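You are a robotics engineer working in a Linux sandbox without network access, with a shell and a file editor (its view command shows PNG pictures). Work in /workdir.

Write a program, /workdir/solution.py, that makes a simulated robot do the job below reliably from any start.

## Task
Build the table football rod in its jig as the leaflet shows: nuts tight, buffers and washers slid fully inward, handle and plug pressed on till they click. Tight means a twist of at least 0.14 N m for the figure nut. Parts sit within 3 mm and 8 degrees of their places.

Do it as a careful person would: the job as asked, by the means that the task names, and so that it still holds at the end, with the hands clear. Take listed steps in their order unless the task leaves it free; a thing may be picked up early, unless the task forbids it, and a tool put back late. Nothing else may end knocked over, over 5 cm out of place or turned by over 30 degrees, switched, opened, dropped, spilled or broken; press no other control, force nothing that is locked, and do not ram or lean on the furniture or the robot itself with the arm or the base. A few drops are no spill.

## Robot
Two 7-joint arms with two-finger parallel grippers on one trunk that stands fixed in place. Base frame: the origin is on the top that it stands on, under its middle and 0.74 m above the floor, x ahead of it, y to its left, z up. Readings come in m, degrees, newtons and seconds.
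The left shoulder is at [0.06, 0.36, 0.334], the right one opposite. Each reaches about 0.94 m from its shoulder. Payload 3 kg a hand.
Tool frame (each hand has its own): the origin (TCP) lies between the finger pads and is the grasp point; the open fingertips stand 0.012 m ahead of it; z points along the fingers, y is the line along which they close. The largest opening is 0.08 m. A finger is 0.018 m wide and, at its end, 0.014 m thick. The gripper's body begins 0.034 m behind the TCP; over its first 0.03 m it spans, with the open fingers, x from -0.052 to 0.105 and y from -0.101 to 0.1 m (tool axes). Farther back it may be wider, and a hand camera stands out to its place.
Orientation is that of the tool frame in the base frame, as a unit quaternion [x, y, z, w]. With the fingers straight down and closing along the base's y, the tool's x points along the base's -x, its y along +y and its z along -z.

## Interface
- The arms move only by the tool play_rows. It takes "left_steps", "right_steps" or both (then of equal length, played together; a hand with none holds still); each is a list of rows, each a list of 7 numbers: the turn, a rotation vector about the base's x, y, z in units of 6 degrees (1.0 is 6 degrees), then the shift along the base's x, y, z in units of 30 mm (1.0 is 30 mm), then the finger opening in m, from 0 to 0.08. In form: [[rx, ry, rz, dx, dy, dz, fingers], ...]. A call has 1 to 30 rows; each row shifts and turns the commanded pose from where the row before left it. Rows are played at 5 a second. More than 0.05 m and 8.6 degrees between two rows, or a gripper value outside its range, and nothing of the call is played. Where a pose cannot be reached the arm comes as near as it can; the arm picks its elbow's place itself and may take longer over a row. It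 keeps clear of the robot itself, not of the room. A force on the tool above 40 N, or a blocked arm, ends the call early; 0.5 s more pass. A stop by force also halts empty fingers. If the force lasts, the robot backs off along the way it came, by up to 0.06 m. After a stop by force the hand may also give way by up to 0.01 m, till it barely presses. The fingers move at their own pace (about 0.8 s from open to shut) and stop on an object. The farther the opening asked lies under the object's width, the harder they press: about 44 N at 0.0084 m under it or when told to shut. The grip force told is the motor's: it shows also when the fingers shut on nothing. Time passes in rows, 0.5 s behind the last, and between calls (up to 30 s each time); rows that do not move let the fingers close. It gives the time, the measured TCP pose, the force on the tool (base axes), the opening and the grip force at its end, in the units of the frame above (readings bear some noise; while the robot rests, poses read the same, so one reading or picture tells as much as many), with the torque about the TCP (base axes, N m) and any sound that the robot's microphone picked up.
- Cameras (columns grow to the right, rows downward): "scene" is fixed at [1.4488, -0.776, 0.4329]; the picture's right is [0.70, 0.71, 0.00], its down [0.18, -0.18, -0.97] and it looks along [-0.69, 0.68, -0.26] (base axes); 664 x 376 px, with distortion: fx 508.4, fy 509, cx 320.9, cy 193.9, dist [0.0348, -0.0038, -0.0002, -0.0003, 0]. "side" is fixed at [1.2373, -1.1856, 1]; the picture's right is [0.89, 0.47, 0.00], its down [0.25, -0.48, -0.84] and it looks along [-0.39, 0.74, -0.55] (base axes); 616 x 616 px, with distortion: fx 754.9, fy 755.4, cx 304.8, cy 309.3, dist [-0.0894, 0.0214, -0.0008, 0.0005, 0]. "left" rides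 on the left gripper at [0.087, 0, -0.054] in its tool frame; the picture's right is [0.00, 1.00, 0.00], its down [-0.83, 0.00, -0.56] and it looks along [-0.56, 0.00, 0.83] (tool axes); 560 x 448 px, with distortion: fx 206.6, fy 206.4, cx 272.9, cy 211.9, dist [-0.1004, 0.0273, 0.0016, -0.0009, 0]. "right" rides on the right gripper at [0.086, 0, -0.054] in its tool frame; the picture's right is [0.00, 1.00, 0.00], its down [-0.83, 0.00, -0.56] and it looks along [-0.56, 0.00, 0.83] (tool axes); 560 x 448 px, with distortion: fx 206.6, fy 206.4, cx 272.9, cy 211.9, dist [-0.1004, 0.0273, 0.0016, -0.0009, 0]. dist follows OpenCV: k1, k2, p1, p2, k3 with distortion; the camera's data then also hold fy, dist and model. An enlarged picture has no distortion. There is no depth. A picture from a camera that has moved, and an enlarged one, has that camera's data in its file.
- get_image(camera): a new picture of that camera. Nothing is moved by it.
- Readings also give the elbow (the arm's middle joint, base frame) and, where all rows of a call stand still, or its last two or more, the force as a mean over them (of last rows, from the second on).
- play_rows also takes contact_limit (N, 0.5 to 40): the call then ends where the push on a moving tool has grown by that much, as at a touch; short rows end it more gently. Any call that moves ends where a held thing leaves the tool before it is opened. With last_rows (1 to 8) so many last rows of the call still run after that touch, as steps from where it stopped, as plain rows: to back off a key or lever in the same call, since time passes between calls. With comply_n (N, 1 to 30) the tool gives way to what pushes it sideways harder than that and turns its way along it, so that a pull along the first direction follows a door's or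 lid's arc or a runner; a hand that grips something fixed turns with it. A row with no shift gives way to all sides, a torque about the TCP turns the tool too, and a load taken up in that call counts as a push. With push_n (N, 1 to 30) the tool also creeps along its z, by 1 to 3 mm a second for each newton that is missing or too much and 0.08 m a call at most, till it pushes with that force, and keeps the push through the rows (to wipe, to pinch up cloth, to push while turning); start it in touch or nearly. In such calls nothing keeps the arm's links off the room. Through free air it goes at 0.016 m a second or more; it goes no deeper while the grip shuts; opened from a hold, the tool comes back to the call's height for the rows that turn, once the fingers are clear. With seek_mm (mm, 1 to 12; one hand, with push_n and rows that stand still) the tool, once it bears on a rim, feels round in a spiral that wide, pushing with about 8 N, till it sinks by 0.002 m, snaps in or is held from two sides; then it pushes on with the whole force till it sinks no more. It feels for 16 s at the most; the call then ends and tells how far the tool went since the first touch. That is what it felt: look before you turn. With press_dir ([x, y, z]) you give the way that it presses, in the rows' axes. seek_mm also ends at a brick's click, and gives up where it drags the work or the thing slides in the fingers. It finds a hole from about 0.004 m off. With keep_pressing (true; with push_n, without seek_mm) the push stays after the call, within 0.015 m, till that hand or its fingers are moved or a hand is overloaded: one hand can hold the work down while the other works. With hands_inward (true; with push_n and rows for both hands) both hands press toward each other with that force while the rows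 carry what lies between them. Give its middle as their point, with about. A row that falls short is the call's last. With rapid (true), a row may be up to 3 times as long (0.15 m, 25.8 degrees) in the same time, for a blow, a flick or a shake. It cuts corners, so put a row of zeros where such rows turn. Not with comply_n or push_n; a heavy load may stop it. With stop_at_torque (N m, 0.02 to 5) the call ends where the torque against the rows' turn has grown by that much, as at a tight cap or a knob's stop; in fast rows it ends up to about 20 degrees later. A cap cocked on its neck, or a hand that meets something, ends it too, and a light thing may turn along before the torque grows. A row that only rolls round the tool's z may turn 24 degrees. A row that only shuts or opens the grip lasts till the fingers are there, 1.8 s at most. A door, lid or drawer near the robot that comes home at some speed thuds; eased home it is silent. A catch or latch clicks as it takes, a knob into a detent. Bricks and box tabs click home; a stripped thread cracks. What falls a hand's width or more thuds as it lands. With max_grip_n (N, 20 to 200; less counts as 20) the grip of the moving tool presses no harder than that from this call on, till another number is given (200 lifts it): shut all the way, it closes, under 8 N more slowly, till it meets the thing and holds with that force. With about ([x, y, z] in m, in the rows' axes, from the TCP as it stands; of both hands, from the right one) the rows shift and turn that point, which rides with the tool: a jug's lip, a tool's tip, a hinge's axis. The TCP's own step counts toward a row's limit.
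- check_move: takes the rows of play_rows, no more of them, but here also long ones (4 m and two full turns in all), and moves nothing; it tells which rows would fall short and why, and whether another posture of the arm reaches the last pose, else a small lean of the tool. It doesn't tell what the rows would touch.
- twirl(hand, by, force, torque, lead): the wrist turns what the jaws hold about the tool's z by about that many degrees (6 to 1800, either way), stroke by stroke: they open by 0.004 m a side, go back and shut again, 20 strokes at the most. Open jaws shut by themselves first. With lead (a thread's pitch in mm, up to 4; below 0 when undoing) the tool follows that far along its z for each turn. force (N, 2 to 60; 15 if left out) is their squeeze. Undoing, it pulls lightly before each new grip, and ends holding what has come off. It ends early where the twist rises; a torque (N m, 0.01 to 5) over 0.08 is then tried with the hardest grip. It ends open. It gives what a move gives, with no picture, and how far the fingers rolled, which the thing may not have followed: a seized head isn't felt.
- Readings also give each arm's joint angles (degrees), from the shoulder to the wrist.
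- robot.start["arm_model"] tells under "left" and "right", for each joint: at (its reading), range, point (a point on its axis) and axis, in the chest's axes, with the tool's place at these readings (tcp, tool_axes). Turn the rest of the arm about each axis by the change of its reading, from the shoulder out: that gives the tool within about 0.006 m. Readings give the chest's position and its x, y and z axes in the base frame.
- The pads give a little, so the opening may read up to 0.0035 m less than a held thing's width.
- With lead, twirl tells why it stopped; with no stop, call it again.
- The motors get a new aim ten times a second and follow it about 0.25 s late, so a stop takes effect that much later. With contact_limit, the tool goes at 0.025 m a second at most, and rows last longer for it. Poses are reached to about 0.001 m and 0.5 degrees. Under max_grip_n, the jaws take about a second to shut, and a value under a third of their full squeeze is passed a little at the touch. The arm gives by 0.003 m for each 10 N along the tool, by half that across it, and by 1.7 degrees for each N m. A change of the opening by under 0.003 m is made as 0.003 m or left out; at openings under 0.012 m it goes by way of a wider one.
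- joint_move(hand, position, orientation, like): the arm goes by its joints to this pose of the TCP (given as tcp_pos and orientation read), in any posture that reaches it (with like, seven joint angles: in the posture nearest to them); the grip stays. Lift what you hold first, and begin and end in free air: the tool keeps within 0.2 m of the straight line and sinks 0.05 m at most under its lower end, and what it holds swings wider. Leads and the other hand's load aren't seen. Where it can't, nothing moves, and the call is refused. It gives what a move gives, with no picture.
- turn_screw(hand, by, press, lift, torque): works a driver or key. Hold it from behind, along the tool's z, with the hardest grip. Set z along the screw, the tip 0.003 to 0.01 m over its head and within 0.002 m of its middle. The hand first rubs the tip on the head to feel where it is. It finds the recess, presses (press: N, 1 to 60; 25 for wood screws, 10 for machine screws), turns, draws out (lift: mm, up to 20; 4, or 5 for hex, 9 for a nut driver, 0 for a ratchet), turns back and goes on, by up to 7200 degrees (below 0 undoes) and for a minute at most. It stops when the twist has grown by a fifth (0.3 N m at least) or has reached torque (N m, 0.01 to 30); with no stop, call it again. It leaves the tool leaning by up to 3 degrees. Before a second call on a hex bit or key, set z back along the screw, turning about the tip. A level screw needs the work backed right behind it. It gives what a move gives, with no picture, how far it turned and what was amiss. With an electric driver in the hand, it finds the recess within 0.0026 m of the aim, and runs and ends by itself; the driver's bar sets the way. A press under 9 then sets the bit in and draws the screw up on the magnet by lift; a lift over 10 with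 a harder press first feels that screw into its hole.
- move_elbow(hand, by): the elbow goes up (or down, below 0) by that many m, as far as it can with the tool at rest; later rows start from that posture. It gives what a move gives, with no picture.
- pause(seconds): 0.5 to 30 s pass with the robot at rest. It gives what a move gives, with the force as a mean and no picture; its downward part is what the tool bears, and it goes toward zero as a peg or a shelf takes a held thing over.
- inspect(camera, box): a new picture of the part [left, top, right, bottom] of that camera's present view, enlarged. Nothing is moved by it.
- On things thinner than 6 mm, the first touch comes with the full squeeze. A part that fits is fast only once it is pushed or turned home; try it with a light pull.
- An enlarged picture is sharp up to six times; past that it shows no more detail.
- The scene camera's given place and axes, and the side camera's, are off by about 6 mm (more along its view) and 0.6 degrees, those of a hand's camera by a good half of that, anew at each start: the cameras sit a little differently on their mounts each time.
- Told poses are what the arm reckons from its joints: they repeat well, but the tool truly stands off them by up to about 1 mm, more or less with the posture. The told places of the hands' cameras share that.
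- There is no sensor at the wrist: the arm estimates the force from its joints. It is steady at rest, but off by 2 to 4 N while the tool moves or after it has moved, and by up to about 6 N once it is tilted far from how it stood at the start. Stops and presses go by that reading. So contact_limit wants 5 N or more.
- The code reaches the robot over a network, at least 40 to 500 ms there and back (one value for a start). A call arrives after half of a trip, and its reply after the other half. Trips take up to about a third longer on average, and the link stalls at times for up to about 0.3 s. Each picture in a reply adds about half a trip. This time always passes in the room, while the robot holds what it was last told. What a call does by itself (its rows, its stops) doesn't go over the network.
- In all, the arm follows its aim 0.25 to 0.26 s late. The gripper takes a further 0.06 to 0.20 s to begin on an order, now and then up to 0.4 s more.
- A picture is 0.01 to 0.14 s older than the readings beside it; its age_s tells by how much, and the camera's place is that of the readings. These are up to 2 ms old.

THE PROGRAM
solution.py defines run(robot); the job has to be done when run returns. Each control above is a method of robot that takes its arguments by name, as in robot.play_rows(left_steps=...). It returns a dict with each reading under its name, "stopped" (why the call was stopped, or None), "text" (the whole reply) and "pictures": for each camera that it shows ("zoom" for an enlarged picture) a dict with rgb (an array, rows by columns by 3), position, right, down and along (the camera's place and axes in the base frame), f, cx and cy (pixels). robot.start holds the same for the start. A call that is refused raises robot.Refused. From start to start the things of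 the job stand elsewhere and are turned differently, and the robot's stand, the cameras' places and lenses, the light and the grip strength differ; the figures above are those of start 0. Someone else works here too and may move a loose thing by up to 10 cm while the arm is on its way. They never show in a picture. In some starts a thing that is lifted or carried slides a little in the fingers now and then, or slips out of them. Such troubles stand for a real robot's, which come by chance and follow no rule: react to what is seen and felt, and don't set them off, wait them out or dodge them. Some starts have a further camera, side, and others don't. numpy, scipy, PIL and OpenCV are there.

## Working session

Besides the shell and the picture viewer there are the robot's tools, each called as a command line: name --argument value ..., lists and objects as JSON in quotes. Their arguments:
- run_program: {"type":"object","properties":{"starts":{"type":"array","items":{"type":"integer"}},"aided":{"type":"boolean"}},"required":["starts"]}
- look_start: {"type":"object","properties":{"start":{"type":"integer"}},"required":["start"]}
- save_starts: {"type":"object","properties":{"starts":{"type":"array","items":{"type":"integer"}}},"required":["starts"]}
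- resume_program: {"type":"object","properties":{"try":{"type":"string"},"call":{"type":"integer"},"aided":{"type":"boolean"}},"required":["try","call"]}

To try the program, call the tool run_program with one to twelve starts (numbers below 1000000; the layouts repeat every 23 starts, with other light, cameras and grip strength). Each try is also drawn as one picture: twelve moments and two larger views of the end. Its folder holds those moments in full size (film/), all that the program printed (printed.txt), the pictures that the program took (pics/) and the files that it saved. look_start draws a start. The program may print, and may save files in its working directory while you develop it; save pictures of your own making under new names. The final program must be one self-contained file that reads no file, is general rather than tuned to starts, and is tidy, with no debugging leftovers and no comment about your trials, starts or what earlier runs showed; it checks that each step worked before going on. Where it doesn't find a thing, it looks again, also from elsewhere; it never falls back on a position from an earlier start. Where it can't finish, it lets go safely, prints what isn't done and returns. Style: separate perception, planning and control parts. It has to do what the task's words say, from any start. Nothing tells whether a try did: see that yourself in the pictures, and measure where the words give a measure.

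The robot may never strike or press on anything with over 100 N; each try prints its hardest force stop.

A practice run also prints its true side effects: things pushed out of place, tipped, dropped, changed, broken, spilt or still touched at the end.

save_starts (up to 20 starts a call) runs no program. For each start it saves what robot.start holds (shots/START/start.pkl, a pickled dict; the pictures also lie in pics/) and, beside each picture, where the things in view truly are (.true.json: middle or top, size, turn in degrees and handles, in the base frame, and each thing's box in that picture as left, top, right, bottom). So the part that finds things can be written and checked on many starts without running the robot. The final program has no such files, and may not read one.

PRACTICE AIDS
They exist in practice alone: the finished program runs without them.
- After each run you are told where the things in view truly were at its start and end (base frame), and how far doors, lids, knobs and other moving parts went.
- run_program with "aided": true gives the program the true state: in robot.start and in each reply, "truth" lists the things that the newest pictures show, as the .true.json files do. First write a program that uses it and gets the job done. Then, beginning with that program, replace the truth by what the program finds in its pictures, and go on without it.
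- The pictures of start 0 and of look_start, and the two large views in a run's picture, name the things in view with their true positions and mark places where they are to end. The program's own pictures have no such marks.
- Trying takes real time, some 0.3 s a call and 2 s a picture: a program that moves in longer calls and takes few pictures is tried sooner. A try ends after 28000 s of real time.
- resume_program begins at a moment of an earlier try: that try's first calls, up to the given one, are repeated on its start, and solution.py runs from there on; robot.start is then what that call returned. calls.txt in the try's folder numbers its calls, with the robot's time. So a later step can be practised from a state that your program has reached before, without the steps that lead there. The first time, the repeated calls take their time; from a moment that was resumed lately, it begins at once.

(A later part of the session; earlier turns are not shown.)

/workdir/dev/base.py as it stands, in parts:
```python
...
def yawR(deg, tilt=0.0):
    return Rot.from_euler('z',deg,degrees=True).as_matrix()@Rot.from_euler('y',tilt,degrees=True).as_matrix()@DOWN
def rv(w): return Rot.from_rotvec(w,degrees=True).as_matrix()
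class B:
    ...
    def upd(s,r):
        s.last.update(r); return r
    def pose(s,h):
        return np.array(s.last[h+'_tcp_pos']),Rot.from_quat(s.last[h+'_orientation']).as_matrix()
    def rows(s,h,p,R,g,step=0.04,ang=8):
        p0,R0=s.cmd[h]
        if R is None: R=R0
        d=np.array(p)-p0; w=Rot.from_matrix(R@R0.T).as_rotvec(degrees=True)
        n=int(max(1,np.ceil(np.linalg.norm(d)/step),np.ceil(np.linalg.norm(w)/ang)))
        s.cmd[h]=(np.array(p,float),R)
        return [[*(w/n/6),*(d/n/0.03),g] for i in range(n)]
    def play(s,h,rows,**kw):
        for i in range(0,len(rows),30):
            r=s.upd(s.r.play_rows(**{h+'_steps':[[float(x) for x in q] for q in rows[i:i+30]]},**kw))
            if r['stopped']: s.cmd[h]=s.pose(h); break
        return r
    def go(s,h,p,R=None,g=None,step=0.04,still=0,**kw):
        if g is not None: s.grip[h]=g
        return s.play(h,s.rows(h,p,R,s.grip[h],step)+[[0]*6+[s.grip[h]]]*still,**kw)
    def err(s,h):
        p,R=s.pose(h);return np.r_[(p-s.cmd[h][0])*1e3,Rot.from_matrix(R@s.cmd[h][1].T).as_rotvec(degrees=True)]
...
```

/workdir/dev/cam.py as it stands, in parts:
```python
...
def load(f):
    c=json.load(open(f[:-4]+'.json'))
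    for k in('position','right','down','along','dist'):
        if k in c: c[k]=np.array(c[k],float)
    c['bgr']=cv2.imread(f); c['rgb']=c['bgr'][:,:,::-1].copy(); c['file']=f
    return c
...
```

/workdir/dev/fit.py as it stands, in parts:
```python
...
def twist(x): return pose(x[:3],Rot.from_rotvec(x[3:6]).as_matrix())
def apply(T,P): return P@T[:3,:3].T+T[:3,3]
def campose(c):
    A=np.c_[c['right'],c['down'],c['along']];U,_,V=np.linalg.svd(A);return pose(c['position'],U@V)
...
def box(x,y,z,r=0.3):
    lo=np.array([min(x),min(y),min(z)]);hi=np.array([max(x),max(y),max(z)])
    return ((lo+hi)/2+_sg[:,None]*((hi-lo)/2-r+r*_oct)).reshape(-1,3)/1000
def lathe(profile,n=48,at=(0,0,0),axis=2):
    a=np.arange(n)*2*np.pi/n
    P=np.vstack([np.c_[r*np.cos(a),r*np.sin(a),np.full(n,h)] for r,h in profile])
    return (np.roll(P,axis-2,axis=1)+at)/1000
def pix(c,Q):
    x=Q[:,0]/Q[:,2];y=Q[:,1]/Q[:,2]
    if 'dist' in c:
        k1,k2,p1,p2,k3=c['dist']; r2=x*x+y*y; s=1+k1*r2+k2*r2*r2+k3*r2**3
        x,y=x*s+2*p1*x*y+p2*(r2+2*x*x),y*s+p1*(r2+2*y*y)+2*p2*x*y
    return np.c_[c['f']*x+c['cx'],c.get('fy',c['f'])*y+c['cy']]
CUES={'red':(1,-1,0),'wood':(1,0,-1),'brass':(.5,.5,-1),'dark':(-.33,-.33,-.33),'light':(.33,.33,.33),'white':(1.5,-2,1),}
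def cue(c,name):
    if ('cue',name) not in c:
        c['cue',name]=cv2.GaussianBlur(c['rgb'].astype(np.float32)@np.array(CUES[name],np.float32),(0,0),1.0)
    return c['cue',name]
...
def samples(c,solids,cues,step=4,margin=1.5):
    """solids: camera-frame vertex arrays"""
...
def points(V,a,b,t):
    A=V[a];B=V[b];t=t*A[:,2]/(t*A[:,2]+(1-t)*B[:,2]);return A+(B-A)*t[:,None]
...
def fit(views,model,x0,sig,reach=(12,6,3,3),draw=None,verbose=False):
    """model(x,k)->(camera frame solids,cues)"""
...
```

```bash
cd /workdir; cat > dev/e6.py <<'E'
def run(robot):
    b=B(robot); h='right'
    b.go('left',[0.5,0.5,0.3])
    A=np.array([.47,-.15,.14]);Bp=np.array([.52,-.2,.16])
    def loop():
        p,R=b.cmd[h]
        b.play(h,b.rows(h,p+[.02,.02,.02],R,b.grip[h])+b.rows(h,p,R,b.grip[h])+[[0]*6+[b.grip[h]]]*4)
    def grip():
        b.grip[h]=0.13-b.grip[h]; b.play(h,[[0]*6+[b.grip[h]]])
    def wig():
        p,R=b.cmd[h]; b.play(h,b.rows(h,p+[.004,.004,.004],rv([2,1.5,2.5])@R,b.grip[h])+[[0]*6+[b.grip[h]]]); b.go(h,p,R,still=4)
    def other():
        b.go('left',b.cmd['left'][0]+[0,0,.002])
    def cl():
        p,R=b.cmd[h]; b.go(h,p+[0,0,-.005],R,contact_limit=6); b.go(h,p,R)
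    b.go(h,A,yawR(0),still=4)
    for name,f in (('none',lambda:0),('pause',lambda:b.upd(robot.pause(seconds=.5))),('other',other),('grip',grip),('wig',wig),('cl',cl),('zero',lambda:b.play(h,[[0]*6+[b.grip[h]]]*2))):
        loop(); e0=b.err(h)
        for i in range(8):
            b.go(h,b.cmd[h][0]+[.0003,0,0]); f()
        e1=b.err(h); loop(); print(name,e0,e1,b.err(h))
E
cat dev/base.py dev/e6.py > solution.py
```

```text
(no output)
```

run_program --starts '[0]'

```text
start 0: the program ran to its end; ended at 175 s after 136 calls; force stops 0; side effects: none; picture: runs/010_start0/film.png
truly, at the start (base frame, m): figure back middle [0.62, -0.225, 0.028], turned 90.0 degrees; figure front middle [0.644, 0.301, 0.016], turned -94.0 degrees; figure back middle [0.62, -0.155, 0.028], turned 90.0 degrees; figure front middle [0.609, 0.199, 0.016], turned -155.0 degrees; figure back middle [0.62, -0.085, 0.028], turned 90.0 degrees; figure front middle [0.434, 0.351, 0.016], turned -113.0 degrees; football rod middle [0.361, 0.065, 0.035], turned 180.0 degrees; rod buffer middle [0.651, -0.315, 0.022], turned 180.0 degrees; rod washer middle [0.578, -0.315, 0.022], turned 0.0 degrees; rod buffer middle [0.581, 0.445, 0.022], turned 180.0 degrees; rod washer middle [0.578, 0.375, 0.022], turned 0.0 degrees; figure nut middle [0.66, 0.01, 0.014], turned 90.0 degrees; figure nut middle [0.66, 0.06, 0.014], turned 90.0 degrees; figure nut middle [0.66, 0.11, 0.014], turned 90.0 degrees; rod handle middle [0.651, 0.43, 0.025], turned 180.0 degrees; handle plug middle [0.596, 0.081, 0.022], turned -124.0 degrees
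truly, at the end (base frame, m): figure back middle [0.62, -0.225, 0.028], turned 90.0 degrees; figure front middle [0.644, 0.301, 0.016], turned -94.0 degrees; figure back middle [0.62, -0.155, 0.028], turned 90.0 degrees; figure front middle [0.609, 0.199, 0.016], turned -155.0 degrees; figure back middle [0.62, -0.085, 0.028], turned 90.0 degrees; figure front middle [0.434, 0.351, 0.016], turned -113.0 degrees; football rod middle [0.361, 0.065, 0.035], turned 180.0 degrees; rod buffer middle [0.651, -0.315, 0.022], turned 180.0 degrees; rod washer middle [0.578, -0.315, 0.022], turned 0.0 degrees; rod buffer middle [0.581, 0.445, 0.022], turned 180.0 degrees; rod washer middle [0.578, 0.375, 0.022], turned 0.0 degrees; figure nut middle [0.66, 0.01, 0.014], turned 90.0 degrees; figure nut middle [0.66, 0.06, 0.014], turned 90.0 degrees; figure nut middle [0.66, 0.11, 0.014], turned 90.0 degrees; rod handle middle [0.651, 0.43, 0.025], turned 180.0 degrees; handle plug middle [0.596, 0.081, 0.022], turned -124.0 degrees
none [-0.6  0.4 -0.5  0.   0.   0. ] [-0.2  0.3 -0.7  0.   0.   0. ] [-0.5  0.2  0.   0.   0.   0. ]
pause [-0.6  0.2 -0.3  0.   0.   0. ] [-0.2  0.3 -0.2  0.   0.   0. ] [-0.3  0.4 -0.3  0.   0.   0. ]
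other [-0.4  0.3 -0.4  0.   0.   0. ] [ 0.3  0.2 -0.4  0.   0.   0. ] [-0.1  0.1  0.1  0.   0.   0. ]
grip [0.4  0.5  0.1  0.   0.   0.11] [-0.1  -0.4  -0.5   0.    0.    0.11] [ 0.3   0.   -0.1   0.    0.    0.11]
wig [0.3  0.1  0.2  0.   0.   0.11] [-0.5   0.   -0.6   0.   -0.11  0.23] [-0.    0.4   0.   -0.11  0.   -0.23]
cl [-0.2   0.2  -0.5  -0.11  0.   -0.23] [ 0.1   0.3  -0.2  -0.11 -0.11 -0.23] [-0.    0.6   0.2  -0.11  0.   -0.23]
zero [-0.1   0.3  -0.1  -0.11  0.   -0.23] [-0.    0.3  -0.4  -0.11  0.   -0.34] [-0.2   0.3  -0.6  -0.11  0.   -0.34]
```

```bash
cd /workdir; cat > dev/e7.py <<'E'
def run(robot):
    b=B(robot); h='right'
    b.go('left',[0.5,0.5,0.3])
    A=np.array([.47,-.15,.14])
    for mode in('still','nostill','pause','yawstill','yawnostill','yawpause'):
        g=np.random.default_rng(0);E=[]
        for i in range(6):
            p=np.array([g.uniform(.45,.62),g.uniform(-.3,0),g.uniform(.125,.16)]);R=yawR([90,-45,0,-80,0,90][i] if 'yaw' in mode else 0)
            b.go(h,p,R,still=4 if mode in('still','yawstill') else 0)
            if 'pause' in mode: b.upd(robot.pause(seconds=0.8))
            E.append(b.err(h)[:3])
        b.go(h,A,yawR(0),still=4); print(mode,*E,'ref',b.err(h))
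E
cat dev/base.py dev/e7.py > solution.py
```

```text
(no output)
```

run_program --starts '[0]'

```text
start 0: the program ran to its end; ended at 142 s after 55 calls; force stops 0; side effects: none; picture: runs/011_start0/film.png
truly, at the start (base frame, m): figure back middle [0.62, -0.225, 0.028], turned 90.0 degrees; figure front middle [0.644, 0.301, 0.016], turned -94.0 degrees; figure back middle [0.62, -0.155, 0.028], turned 90.0 degrees; figure front middle [0.609, 0.199, 0.016], turned -155.0 degrees; figure back middle [0.62, -0.085, 0.028], turned 90.0 degrees; figure front middle [0.434, 0.351, 0.016], turned -113.0 degrees; football rod middle [0.361, 0.065, 0.035], turned 180.0 degrees; rod buffer middle [0.651, -0.315, 0.022], turned 180.0 degrees; rod washer middle [0.578, -0.315, 0.022], turned 0.0 degrees; rod buffer middle [0.581, 0.445, 0.022], turned 180.0 degrees; rod washer middle [0.578, 0.375, 0.022], turned 0.0 degrees; figure nut middle [0.66, 0.01, 0.014], turned 90.0 degrees; figure nut middle [0.66, 0.06, 0.014], turned 90.0 degrees; figure nut middle [0.66, 0.11, 0.014], turned 90.0 degrees; rod handle middle [0.651, 0.43, 0.025], turned 180.0 degrees; handle plug middle [0.596, 0.081, 0.022], turned -124.0 degrees
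truly, at the end (base frame, m): figure back middle [0.62, -0.225, 0.028], turned 90.0 degrees; figure front middle [0.644, 0.301, 0.016], turned -94.0 degrees; figure back middle [0.62, -0.155, 0.028], turned 90.0 degrees; figure front middle [0.609, 0.199, 0.016], turned -155.0 degrees; figure back middle [0.62, -0.085, 0.028], turned 90.0 degrees; figure front middle [0.434, 0.351, 0.016], turned -113.0 degrees; football rod middle [0.361, 0.065, 0.035], turned 180.0 degrees; rod buffer middle [0.651, -0.315, 0.022], turned 180.0 degrees; rod washer middle [0.578, -0.315, 0.022], turned 0.0 degrees; rod buffer middle [0.581, 0.445, 0.022], turned 180.0 degrees; rod washer middle [0.578, 0.375, 0.022], turned 0.0 degrees; figure nut middle [0.66, 0.01, 0.014], turned 90.0 degrees; figure nut middle [0.66, 0.06, 0.014], turned 90.0 degrees; figure nut middle [0.66, 0.11, 0.014], turned 90.0 degrees; rod handle middle [0.651, 0.43, 0.025], turned 180.0 degrees; handle plug middle [0.596, 0.081, 0.022], turned -124.0 degrees
still [-0.08 -0.34  0.07] [-0.21 -0.18  0.25] [-0.23 -0.05 -0.13] [-0.36 -0.26  0.1 ] [-0.46 -0.48 -0.64] [-0.96  0.15 -0.25] ref [-1.4   0.   -0.1   0.    0.    0.11]
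nostill [ 0.32 -0.44  0.57] [-1.11  0.62  0.55] [-0.53 -0.45 -0.53] [-0.76 -0.26  0.3 ] [-1.16  0.02  0.56] [-1.56  0.55 -0.25] ref [-1.5   0.5   0.7   0.    0.    0.11]
pause [-0.98  0.46  0.07] [-1.01  0.52  0.35] [-1.73 -0.05  0.47] [-1.36  0.84  0.3 ] [-0.86  1.22 -0.04] [-0.96  0.95  0.35] ref [-1.7 -0.1  0.1  0.   0.   0. ]
yawstill [-0.48 -0.04  1.07] [-1.11  0.12  1.05] [-0.83 -0.15  0.57] [-0.66  0.74  0.8 ] [-0.46  1.02  0.66] [-1.26  0.75  1.25] ref [-1.4   0.5   1.7   0.23 -0.11  0.11]
yawnostill [-0.18 -0.44  1.87] [-0.31  0.32  1.95] [-0.33 -0.35  2.17] [-0.46  0.84  2.1 ] [-0.76  0.82  1.26] [-0.36  0.75  2.95] ref [-0.6   0.    2.8  -0.11  0.34  0.  ]
yawpause [-0.38 -0.24  3.27] [-0.31  0.42  2.85] [-0.03  0.45  2.97] [-0.36  0.84  2.5 ] [-0.26  0.92  2.96] [-0.26  0.65  3.75] ref [-0.4   0.9   4.1  -0.11  0.    0.23]
```

```bash
cd /workdir; python3 - <<'E'
import numpy as np
np.set_printoptions(suppress=True,precision=2,linewidth=200)
for q in(0.0001,0.00003,0.0003,0.00015):
  cur=np.array([.6478,-.1652,.3036]);yaw=0;acc=np.zeros(3);out=[]
  for mode in('still','nostill','pause','yawstill','yawnostill','yawpause'):
    g=np.random.default_rng(0)
    for i in range(7):
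        if i<6: p=np.array([g.uniform(.45,.62),g.uniform(-.3,0),g.uniform(.125,.16)]);y=[90,-45,0,-80,0,90][i] if 'yaw' in mode else 0
        else: p=np.array([.47,-.15,.14]);y=0
        d=p-cur;n=int(max(np.ceil(np.linalg.norm(d)/.04),np.ceil(abs(y-yaw)/8-1e-9)));acc+=np.round(d/n/q)*q*n-d;cur=p;yaw=y
    out.append(acc*1e3)
  print(q,*out)
E
```

```text
0.0001 [-0.4  0.3  0.2] [-1.   0.8  0.3] [-1.6  1.3  0.4] [-1.  -0.1  1. ] [-0.4 -1.5  1.6] [ 0.2 -2.9  2.2]
3e-05 [ 0.14 -0.02 -0.08] [ 0.23 -0.05 -0.23] [ 0.32 -0.08 -0.38] [ 0.17 -0.32 -0.26] [ 0.02 -0.56 -0.14] [-0.13 -0.8  -0.02]
0.0003 [0.5 1.9 0.7] [1.4 3.7 0.7] [2.3 5.5 0.7] [ 5.   8.5 -0.5] [ 7.7 11.5 -1.7] [10.4 14.5 -2.9]
0.00015 [ 0.2  -0.8  -0.05] [-0.1  -1.25  0.1 ] [-0.4  -1.7   0.25] [ 0.95 -2.   -0.95] [ 2.3  -2.3  -2.15] [ 3.65 -2.6  -3.35]
```

```bash
cd /workdir; cat > dev/e8.py <<'E'
def run(robot):
    b=B(robot); h='right'
    b.go('left',[0.5,0.5,0.3])
    A=np.array([.47,-.15,.14])
    b.go(h,A,yawR(0),still=4)
    for k,v,unit in ((5,.04,30),(5,.07,30),(5,.14,30),(5,.17,30),(5,.26,30),(2,.004,6),(2,.02,6),(2,.04,6),(2,.07,6),(2,.14,6)):
        p0,R0=b.pose(h)
        row=[0]*6+[.08];row[k]=v/unit
        b.play(h,[row]*90+[[0]*6+[.08]]*3); p,R=b.pose(h)
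        print(k,v,'per row',((p-p0)[2]*1e3/90).round(4),(Rot.from_matrix(R@R0.T).as_rotvec(degrees=True)[2]/90).round(4))
E
cat dev/base.py dev/e8.py > solution.py
```

```text
(no output)
```

run_program --starts '[0]'

```text
start 0: the program ran to its end; ended at 225 s after 42 calls; force stops 0; side effects: none; picture: runs/012_start0/film.png
truly, at the start (base frame, m): figure back middle [0.62, -0.225, 0.028], turned 90.0 degrees; figure front middle [0.644, 0.301, 0.016], turned -94.0 degrees; figure back middle [0.62, -0.155, 0.028], turned 90.0 degrees; figure front middle [0.609, 0.199, 0.016], turned -155.0 degrees; figure back middle [0.62, -0.085, 0.028], turned 90.0 degrees; figure front middle [0.434, 0.351, 0.016], turned -113.0 degrees; football rod middle [0.361, 0.065, 0.035], turned 180.0 degrees; rod buffer middle [0.651, -0.315, 0.022], turned 180.0 degrees; rod washer middle [0.578, -0.315, 0.022], turned 0.0 degrees; rod buffer middle [0.581, 0.445, 0.022], turned 180.0 degrees; rod washer middle [0.578, 0.375, 0.022], turned 0.0 degrees; figure nut middle [0.66, 0.01, 0.014], turned 90.0 degrees; figure nut middle [0.66, 0.06, 0.014], turned 90.0 degrees; figure nut middle [0.66, 0.11, 0.014], turned 90.0 degrees; rod handle middle [0.651, 0.43, 0.025], turned 180.0 degrees; handle plug middle [0.596, 0.081, 0.022], turned -124.0 degrees
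truly, at the end (base frame, m): figure back middle [0.62, -0.225, 0.028], turned 90.0 degrees; figure front middle [0.644, 0.301, 0.016], turned -94.0 degrees; figure back middle [0.62, -0.155, 0.028], turned 90.0 degrees; figure front middle [0.609, 0.199, 0.016], turned -155.0 degrees; figure back middle [0.62, -0.085, 0.028], turned 90.0 degrees; figure front middle [0.434, 0.351, 0.016], turned -113.0 degrees; football rod middle [0.361, 0.065, 0.035], turned 180.0 degrees; rod buffer middle [0.651, -0.315, 0.022], turned 180.0 degrees; rod washer middle [0.578, -0.315, 0.022], turned 0.0 degrees; rod buffer middle [0.581, 0.445, 0.022], turned 180.0 degrees; rod washer middle [0.578, 0.375, 0.022], turned 0.0 degrees; figure nut middle [0.66, 0.01, 0.014], turned 90.0 degrees; figure nut middle [0.66, 0.06, 0.014], turned 90.0 degrees; figure nut middle [0.66, 0.11, 0.014], turned 90.0 degrees; rod handle middle [0.651, 0.43, 0.025], turned 180.0 degrees; handle plug middle [0.596, 0.081, 0.022], turned -124.0 degrees
5 0.04 per row 0.0011 0.0
5 0.07 per row 0.0944 0.0
5 0.14 per row 0.0978 0.0
5 0.17 per row 0.2044 0.0
5 0.26 per row 0.3033 0.0013
2 0.004 per row 0.0 0.0
2 0.02 per row -0.0011 0.0153
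2 0.04 per row -0.0033 0.0395
2 0.07 per row 0.0 0.0715
2 0.14 per row 0.0033 0.1393
```

```bash
cd /workdir; cat >> dev/fit.py <<'E'
def shift(c,S,cu,rad):
    V=np.vstack(S);tot=0;g=np.arange(-rad,rad+1,2.0);d=np.stack(np.meshgrid(g,g),-1).reshape(-1,2);out=[]
    for name,a,b,t,n in samples(c,S,cu,step=8):
        if not len(a): continue
        q=pix(c,points(V,a,b,t));im=cue(c,name);m=(q[:,None]+d[None]).astype(np.float32);o=(2.5*n[:,None]).astype(np.float32)
        f=lambda m:cv2.remap(im,m[...,0],m[...,1],cv2.INTER_LINEAR,borderMode=cv2.BORDER_REPLICATE)
        tot=tot+np.tanh((f(m-o)-f(m+o))/15).sum(0)
    return d[np.argmax(tot)]
def coarse(views,model,x0,sig,rad=80):
    x0=np.array(x0,float);sig=np.array(sig,float);x=x0.copy()
    for it in range(2):
        tg=[]
        for k,c in enumerate(views):
            S,cu=model(x,k);tg.append(pix(c,np.vstack(S).mean(0)[None])[0]+shift(c,S,cu,rad))
        r=least_squares(lambda y:np.r_[np.concatenate([(pix(c,np.vstack(model(x0+y*sig,k)[0]).mean(0)[None])[0]-tg[k])/2 for k,c in enumerate(views)]),y],(x-x0)/sig,loss='soft_l1',diff_step=None)
        x=x0+r.x*sig;rad=30
    return x
E
cat > dev/b4.py <<'E'
import sys;sys.path.insert(0,'dev')
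from fit import *
np.set_printoptions(suppress=True,precision=2,linewidth=200)
D=glob.glob('runs/006*')[0]
def nest(d=(24.5,18.5,20,7,11,9.5,3)):
    L,W,H,Ht,a,b,th=d
    S=[box((-L,L),(-W,W),(-H,0))]
    for sx in(-1,1):
        for sy in(-1,1):
            S+=[box((sx*L,sx*(L-a)),(sy*W,sy*(W-th)),(-1,Ht)),box((sx*L,sx*(L-th)),(sy*(W-th),sy*(W-b)),(-1,Ht))]
    return S,['wood']*len(S)
def job(name,ks,mount,shape,p0,w0,d0,dsig,ms=1e-6,psig=[.003]*3+[.002,.002,.03],out=None):
    V=[load(D+f'/pics/{k:03d}_zoom.png') for k in ks];n=len(V);m=len(d0)
    def model(x,k):
        T=np.linalg.inv(pose(x[12+m+3*k:15+m+3*k])@campose(V[k])@twist(x[:6]))@pose(x[6:9],Rot.from_rotvec(x[9:12]).as_matrix()@Rot.from_euler('z',w0,degrees=True).as_matrix());S,cu=shape(x[12:12+m]);return [apply(T,s) for s in S],cu
    x=np.r_[mount,p0,0,0,0,d0,np.zeros(3*n)]
    x=coarse(V,model,x,[ms]*6+[.005]*3+[1e-6]*3+[1e-6]*m+[1e-4]*3*n)
    x[12+m:]=0
    x,s=fit(V,model,x,[ms]*6+psig+list(dsig)+[.00015]*3*n,reach=(14,10,7,5,3,3),draw=out,verbose=True)
    print(name,'mount',x[:3]*1e3,np.degrees(x[3:6]),'pos',x[6:9]*1e3,np.degrees(x[9:12]),'\n  dims',x[12:12+m],'\n  +-',s[12:12+m],'\n  view',x[12+m:]*1e3)
    return x
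if __name__=='__main__':
  mr=job('nestR',(4,8,11,15,19,23,26,30),[.003,-.0036,.0018,-.001,-.003,0],nest,[.4544,-.1542,.037],0,[24.5,18.5,20,7,11,9.5,3],[.3]*7,ms=.005)[:6]
  ml=job('nestL',(84,88,91,96),[0]*6,nest,[.455,.155,.037],0,[24.5,18.5,20,7,11,9.5,3],[.01]*7,ms=.005)[:6]
  np.save('mounts.npy',np.array([mr,ml]))
  def fig(d,sg):
    tx0,tx1,tw,r,hx,hw,hh,hr,wx,ww,wh,lx,lw,lh,fx,fw,fh,z0=d
    S=[box((-tx0,tx1),(-tw,tw),(0,sg*14),r),box((-hx,-tx0),(-hw,hw),(0,sg*hh),hr),box((tx1,wx),(-ww,ww),(0,sg*wh),.8),box((wx,lx),(-lw,lw),(0,sg*lh),1.2),box((lx,fx),(-fw,fw),(0,sg*fh),1.5)]
    cu=['red','red',None,'red','dark']
    if sg<0: S+=[lathe([(2.5,-7),(2.5,24)],12),lathe([(7.5,-16),(7.5,16)],12,axis=1)];cu+=[None,None]
    else: S+=[lathe([(7.5,-16),(7.5,16)],12,axis=1)];cu+=[None]
    return S,cu
  d0=[18,24,15,2.5,36,9,9,3,36,8,8,64,6,6,79,12,7,0]
  job('front',(99,103,106,110,113),ml,lambda d:fig(d,1),[.6655,.2995,.009],176,d0,[1.5]*18,out='m.png',psig=[.003]*3+[.01,.01,.03])
  job('back',(33,41,44,48),mr,lambda d:fig(d,-1),[.598,-.225,.023],0,d0,[1.5]*18,out='m2.png',psig=[.003]*3+[.01,.01,.03])
E
time python3 dev/b4.py
```

```text
rms/med [(193, 0.15), (265, 0.28), (309, 0.27), (214, 0.27), (308, 0.23), (212, 0.17), (306, 0.28), (219, 0.22)]
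nestR mount [ 3.19 -4.12  2.4 ] [-0.12 -0.23 -0.02] pos [ 454.37 -154.27   36.21] [-0.01  0.02  0.1 ] 
  dims [24.44 18.43 19.75  7.01 10.88  9.58  2.95] 
  +- [0.04 0.04 0.11 0.09 0.11 0.11 0.23] 
  view [ 0.02 -0.02 -0.02 -0.03 -0.06  0.05  0.26  0.05  0.23 -0.09 -0.14  0.04 -0.14 -0.14 -0.04  0.17 -0.07 -0.    0.07  0.05 -0.13 -0.27  0.33 -0.12]
rms/med [(190, 0.11), (314, 0.31), (324, 0.31), (311, 0.21)]
nestL mount [ 0.3  -3.06  2.94] [-0.07 -0.05  0.27] pos [456.93 144.64  40.93] [-0.01  0.04  0.02] 
  dims [24.5 18.5 20.   7.  11.   9.5  3. ] 
  +- [0.01 0.01 0.01 0.01 0.01 0.01 0.01] 
  view [ 0.17  0.01  0.01 -0.01 -0.08  0.03 -0.11 -0.04  0.04 -0.04  0.1  -0.07]
rms/med [(235, 0.28), (273, 0.26), (186, 0.31), (230, 0.13), (277, 0.3)]
front mount [ 0.3  -3.06  2.94] [-0.07 -0.05  0.27] pos [664.84 299.55   9.23] [-0.15  0.27  0.32] 
  dims [16.82 25.17 14.95  3.02 36.8   8.88 10.    3.82 36.    8.    8.   63.36  6.89  5.33 78.07 11.89  7.34  0.  ] 
  +- [0.67 0.67 0.08 0.17 0.67 0.12 0.26 0.3  1.5  1.5  1.5  0.67 0.06 0.19 0.66 0.08 0.28 1.5 ] 
  view [-0.02 -0.32  0.05  0.06  0.05 -0.1   0.14  0.15  0.01  0.    0.07  0.02 -0.17  0.04  0.02]
rms/med [(179, 0.27), (170, 0.28), (207, 0.25), (278, 0.28)]
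back mount [ 3.19 -4.12  2.4 ] [-0.12 -0.23 -0.02] pos [ 597.46 -224.65   17.95] [-0.02  0.27  0.07] 
  dims [16.78 25.14 14.91  2.98 36.65  8.88  9.82  3.73 36.    8.    8.   63.38  6.82  5.58 77.94 11.85  7.37 -0.  ] 
  +- [0.67 0.67 0.09 0.21 0.67 0.12 0.36 0.32 1.5  1.5  1.5  0.69 0.1  0.25 0.68 0.12 0.35 1.5 ] 
  view [-0.1  -0.17  0.11  0.03  0.    0.02 -0.04  0.07 -0.08  0.1   0.1  -0.06]
real	0m6.190s
user	0m10.634s
sys	0m0.136s
```

View /workdir/m.png

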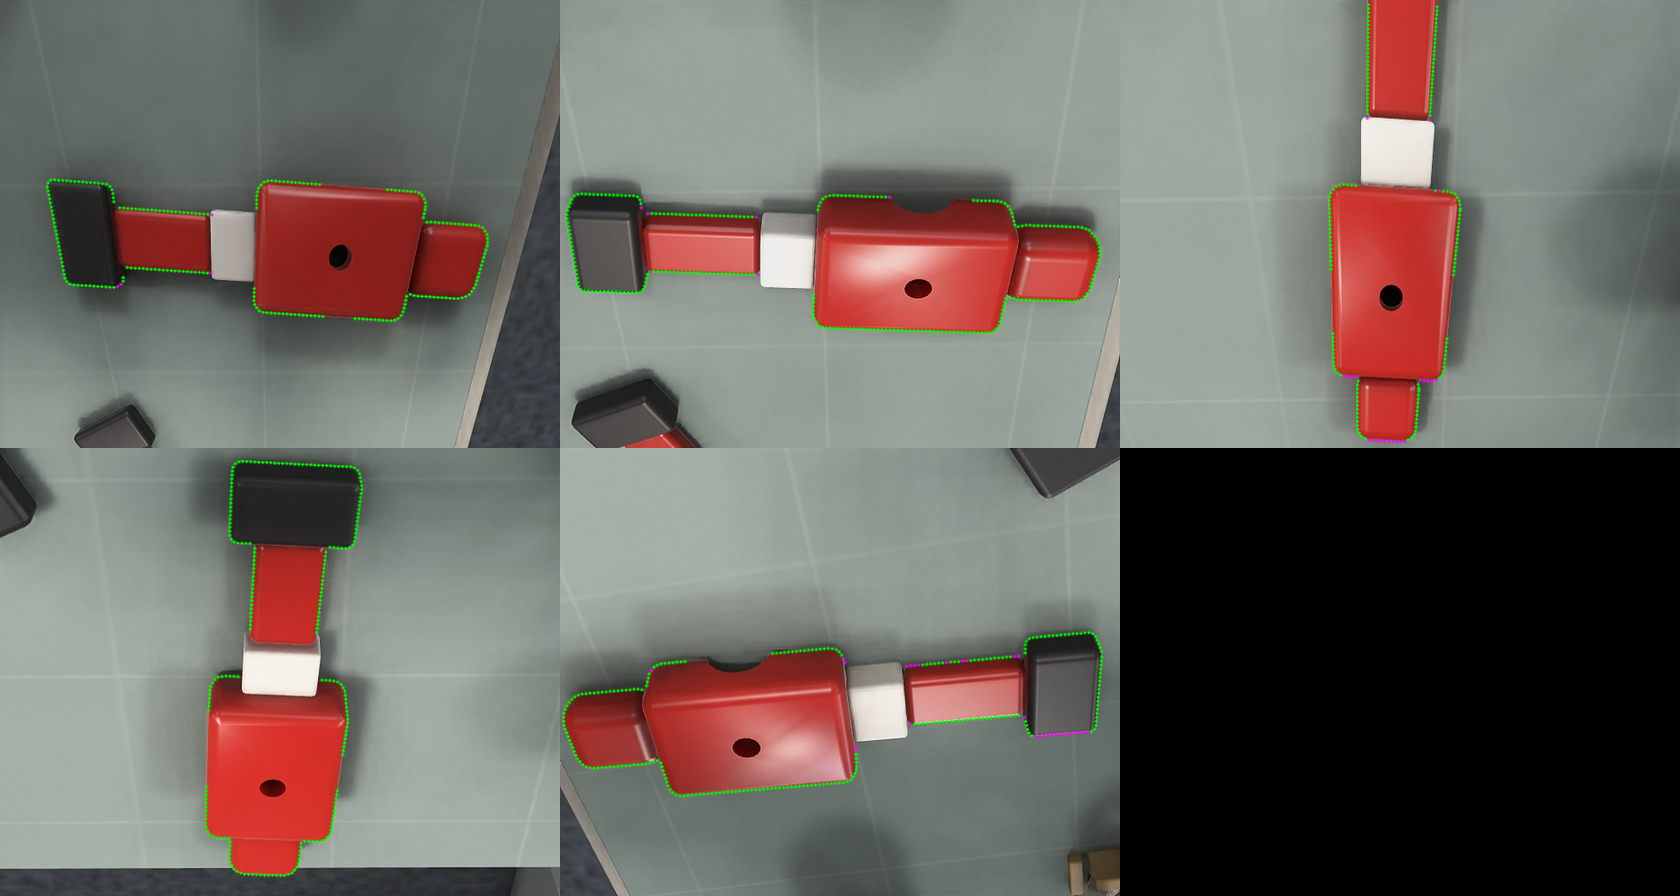

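```bash
cd /workdir; cat > dev/b5.py <<'E'
import sys;sys.path.insert(0,'dev')
from b4 import *
import fit as F
F.CUES['notred']=(-1,1,0);F.CUES['hole']=(-1,0,0)
mr,ml=np.load('mounts.npy')
def go(name,ks,mount,shape,p0,d0,out,ps=[.003]*3+[1e-4]*3):
    job(name,ks,mount,shape,p0,0,d0,[1.]*len(d0),out=out,psig=ps)
go('hole',(99,103,106,110,113),ml,lambda d:([lathe([(d[0],0),(d[0],-.01)])],['hole']),[.6655,.2995,.023],[3],'a0.png')
go('nut',(67,71,74,78),mr,lambda d:([lathe([(d[0]-d[2],0),(d[0],d[2]),(d[0],d[1]-d[2]),(d[0]-d[2],d[1])])],['brass']),[.659,.0607,.004],[10.5,10,.7],'a1.png')
go('nuthole',(67,71,74,78),mr,lambda d:([lathe([(d[0],0),(d[0],-.01)])],['hole']),[.659,.0607,.014],[2.7],'a2.png')
cyl=lambda r,l,c:lathe([(r-c,-l/2),(r,c-l/2),(r,l/2-c),(r-c,l/2)],axis=1)
go('buffer',(51,55,58,62),mr,lambda d:([cyl(*d)],['dark']),[.650,-.3145,.0175],[13.5,22,1],'a3.png',[.003]*3+[.01]*3)
go('washer',(50,54,57,61),mr,lambda d:([cyl(*d)],['white']),[.5775,-.3145,.0175],[13.5,4,.5],'a4.png',[.003]*3+[.03]*3)
go('plug',(66,69,73,77),mr,lambda d:([lathe([(d[0],0),(d[0],d[1]-d[2]),(d[0]-d[2]*.3,d[1]-d[2]*.3),(d[0]-d[2],d[1])],axis=1),lathe([(d[3],0),(d[3],-d[4]+d[5]),(d[3]-d[6],-d[4])],axis=1)],['red']*2),[.5955,.0805,.0175],[13.5,12,2,9.5,10,2,1],'a5.png',[.003]*3+[.05]*3)
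go('handle',(117,120,124,127),ml,lambda d:([cyl(*d)],['dark']),[.652,.4295,.025],[16,100,1],'a6.png',[.003]*3+[.01]*3)
go('rodband',(131,134),ml,lambda d:([cyl(d[0],d[1],.01)],['dark']),[.362,.343,.035],[7,62],'a7.png',[.003]*3+[.01]*3)
E
python3 dev/b5.py | grep -v -e view -e '+-'; python3 - <<'E'
import cv2,numpy as np
T=[]
for i in(0,1,2,3,4,5,6,7):
    im=cv2.imread(f'/workdir/a{i}.png'); T.append(cv2.resize(im[:448,:1120] if i!=6 else im[:448,560:],None,fx=.8,fy=.8,interpolation=cv2.INTER_AREA))
cv2.imwrite('/workdir/m.png',np.vstack([np.hstack(T[i:i+2]) for i in range(0,8,2)]))
E
```

```text
rms/med [(19, 0.96), (18, 0.11), (19, 1.1), (17, 0.07), (19, 0.7)]
hole mount [ 0.3  -3.06  2.94] [-0.07 -0.05  0.27] pos [661.7  299.71  23.12] [-0.  0.  0.] 
  dims [2.88] 
rms/med [(238, 0.25), (201, 0.31), (215, 0.41), (229, 0.34)]
nut mount [ 3.19 -4.12  2.4 ] [-0.12 -0.23 -0.02] pos [658.53  60.59   4.04] [-0.  0. -0.] 
  dims [10.47 10.06  0.62] 
rms/med [(56, 0.17), (51, 0.08), (37, 0.3), (52, 0.24)]
nuthole mount [ 3.19 -4.12  2.4 ] [-0.12 -0.23 -0.02] pos [658.54  60.61  14.12] [-0. -0.  0.] 
  dims [2.85] 
rms/med [(278, 0.12), (225, 0.16), (235, 0.13), (257, 0.18)]
buffer mount [ 3.19 -4.12  2.4 ] [-0.12 -0.23 -0.02] pos [ 649.72 -314.43   17.63] [-0.16 -0.07  0.1 ] 
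  dims [13.48 22.    0.63] 
rms/med [(165, 0.23), (127, 0.25), (170, 0.29), (153, 0.23)]
washer mount [ 3.19 -4.12  2.4 ] [-0.12 -0.23 -0.02] pos [ 577.05 -314.62   17.45] [-0.3  -0.06  0.01] 
  dims [13.52  4.04  0.63] 
rms/med [(249, 0.38), (183, 0.34), (246, 0.26), (244, 0.43)]
plug mount [ 3.19 -4.12  2.4 ] [-0.12 -0.23 -0.02] pos [594.21  80.49  17.54] [-4.26 -0.92  0.38] 
  dims [13.45 11.87  1.75  8.97 10.08  2.12  1.04] 
rms/med [(237, 0.45), (325, 0.1), (260, 0.18), (233, 0.26)]
handle mount [ 0.3  -3.06  2.94] [-0.07 -0.05  0.27] pos [651.54 429.58  25.04] [-0.04  0.1   0.06] 
  dims [ 15.96 100.31   0.64] 
rms/med [(144, 0.14), (134, 0.13)]
rodband mount [ 0.3  -3.06  2.94] [-0.07 -0.05  0.27] pos [362.   343.39  37.86] [ 0.03 -0.    0.04] 
  dims [ 6.89 62.19] 
```

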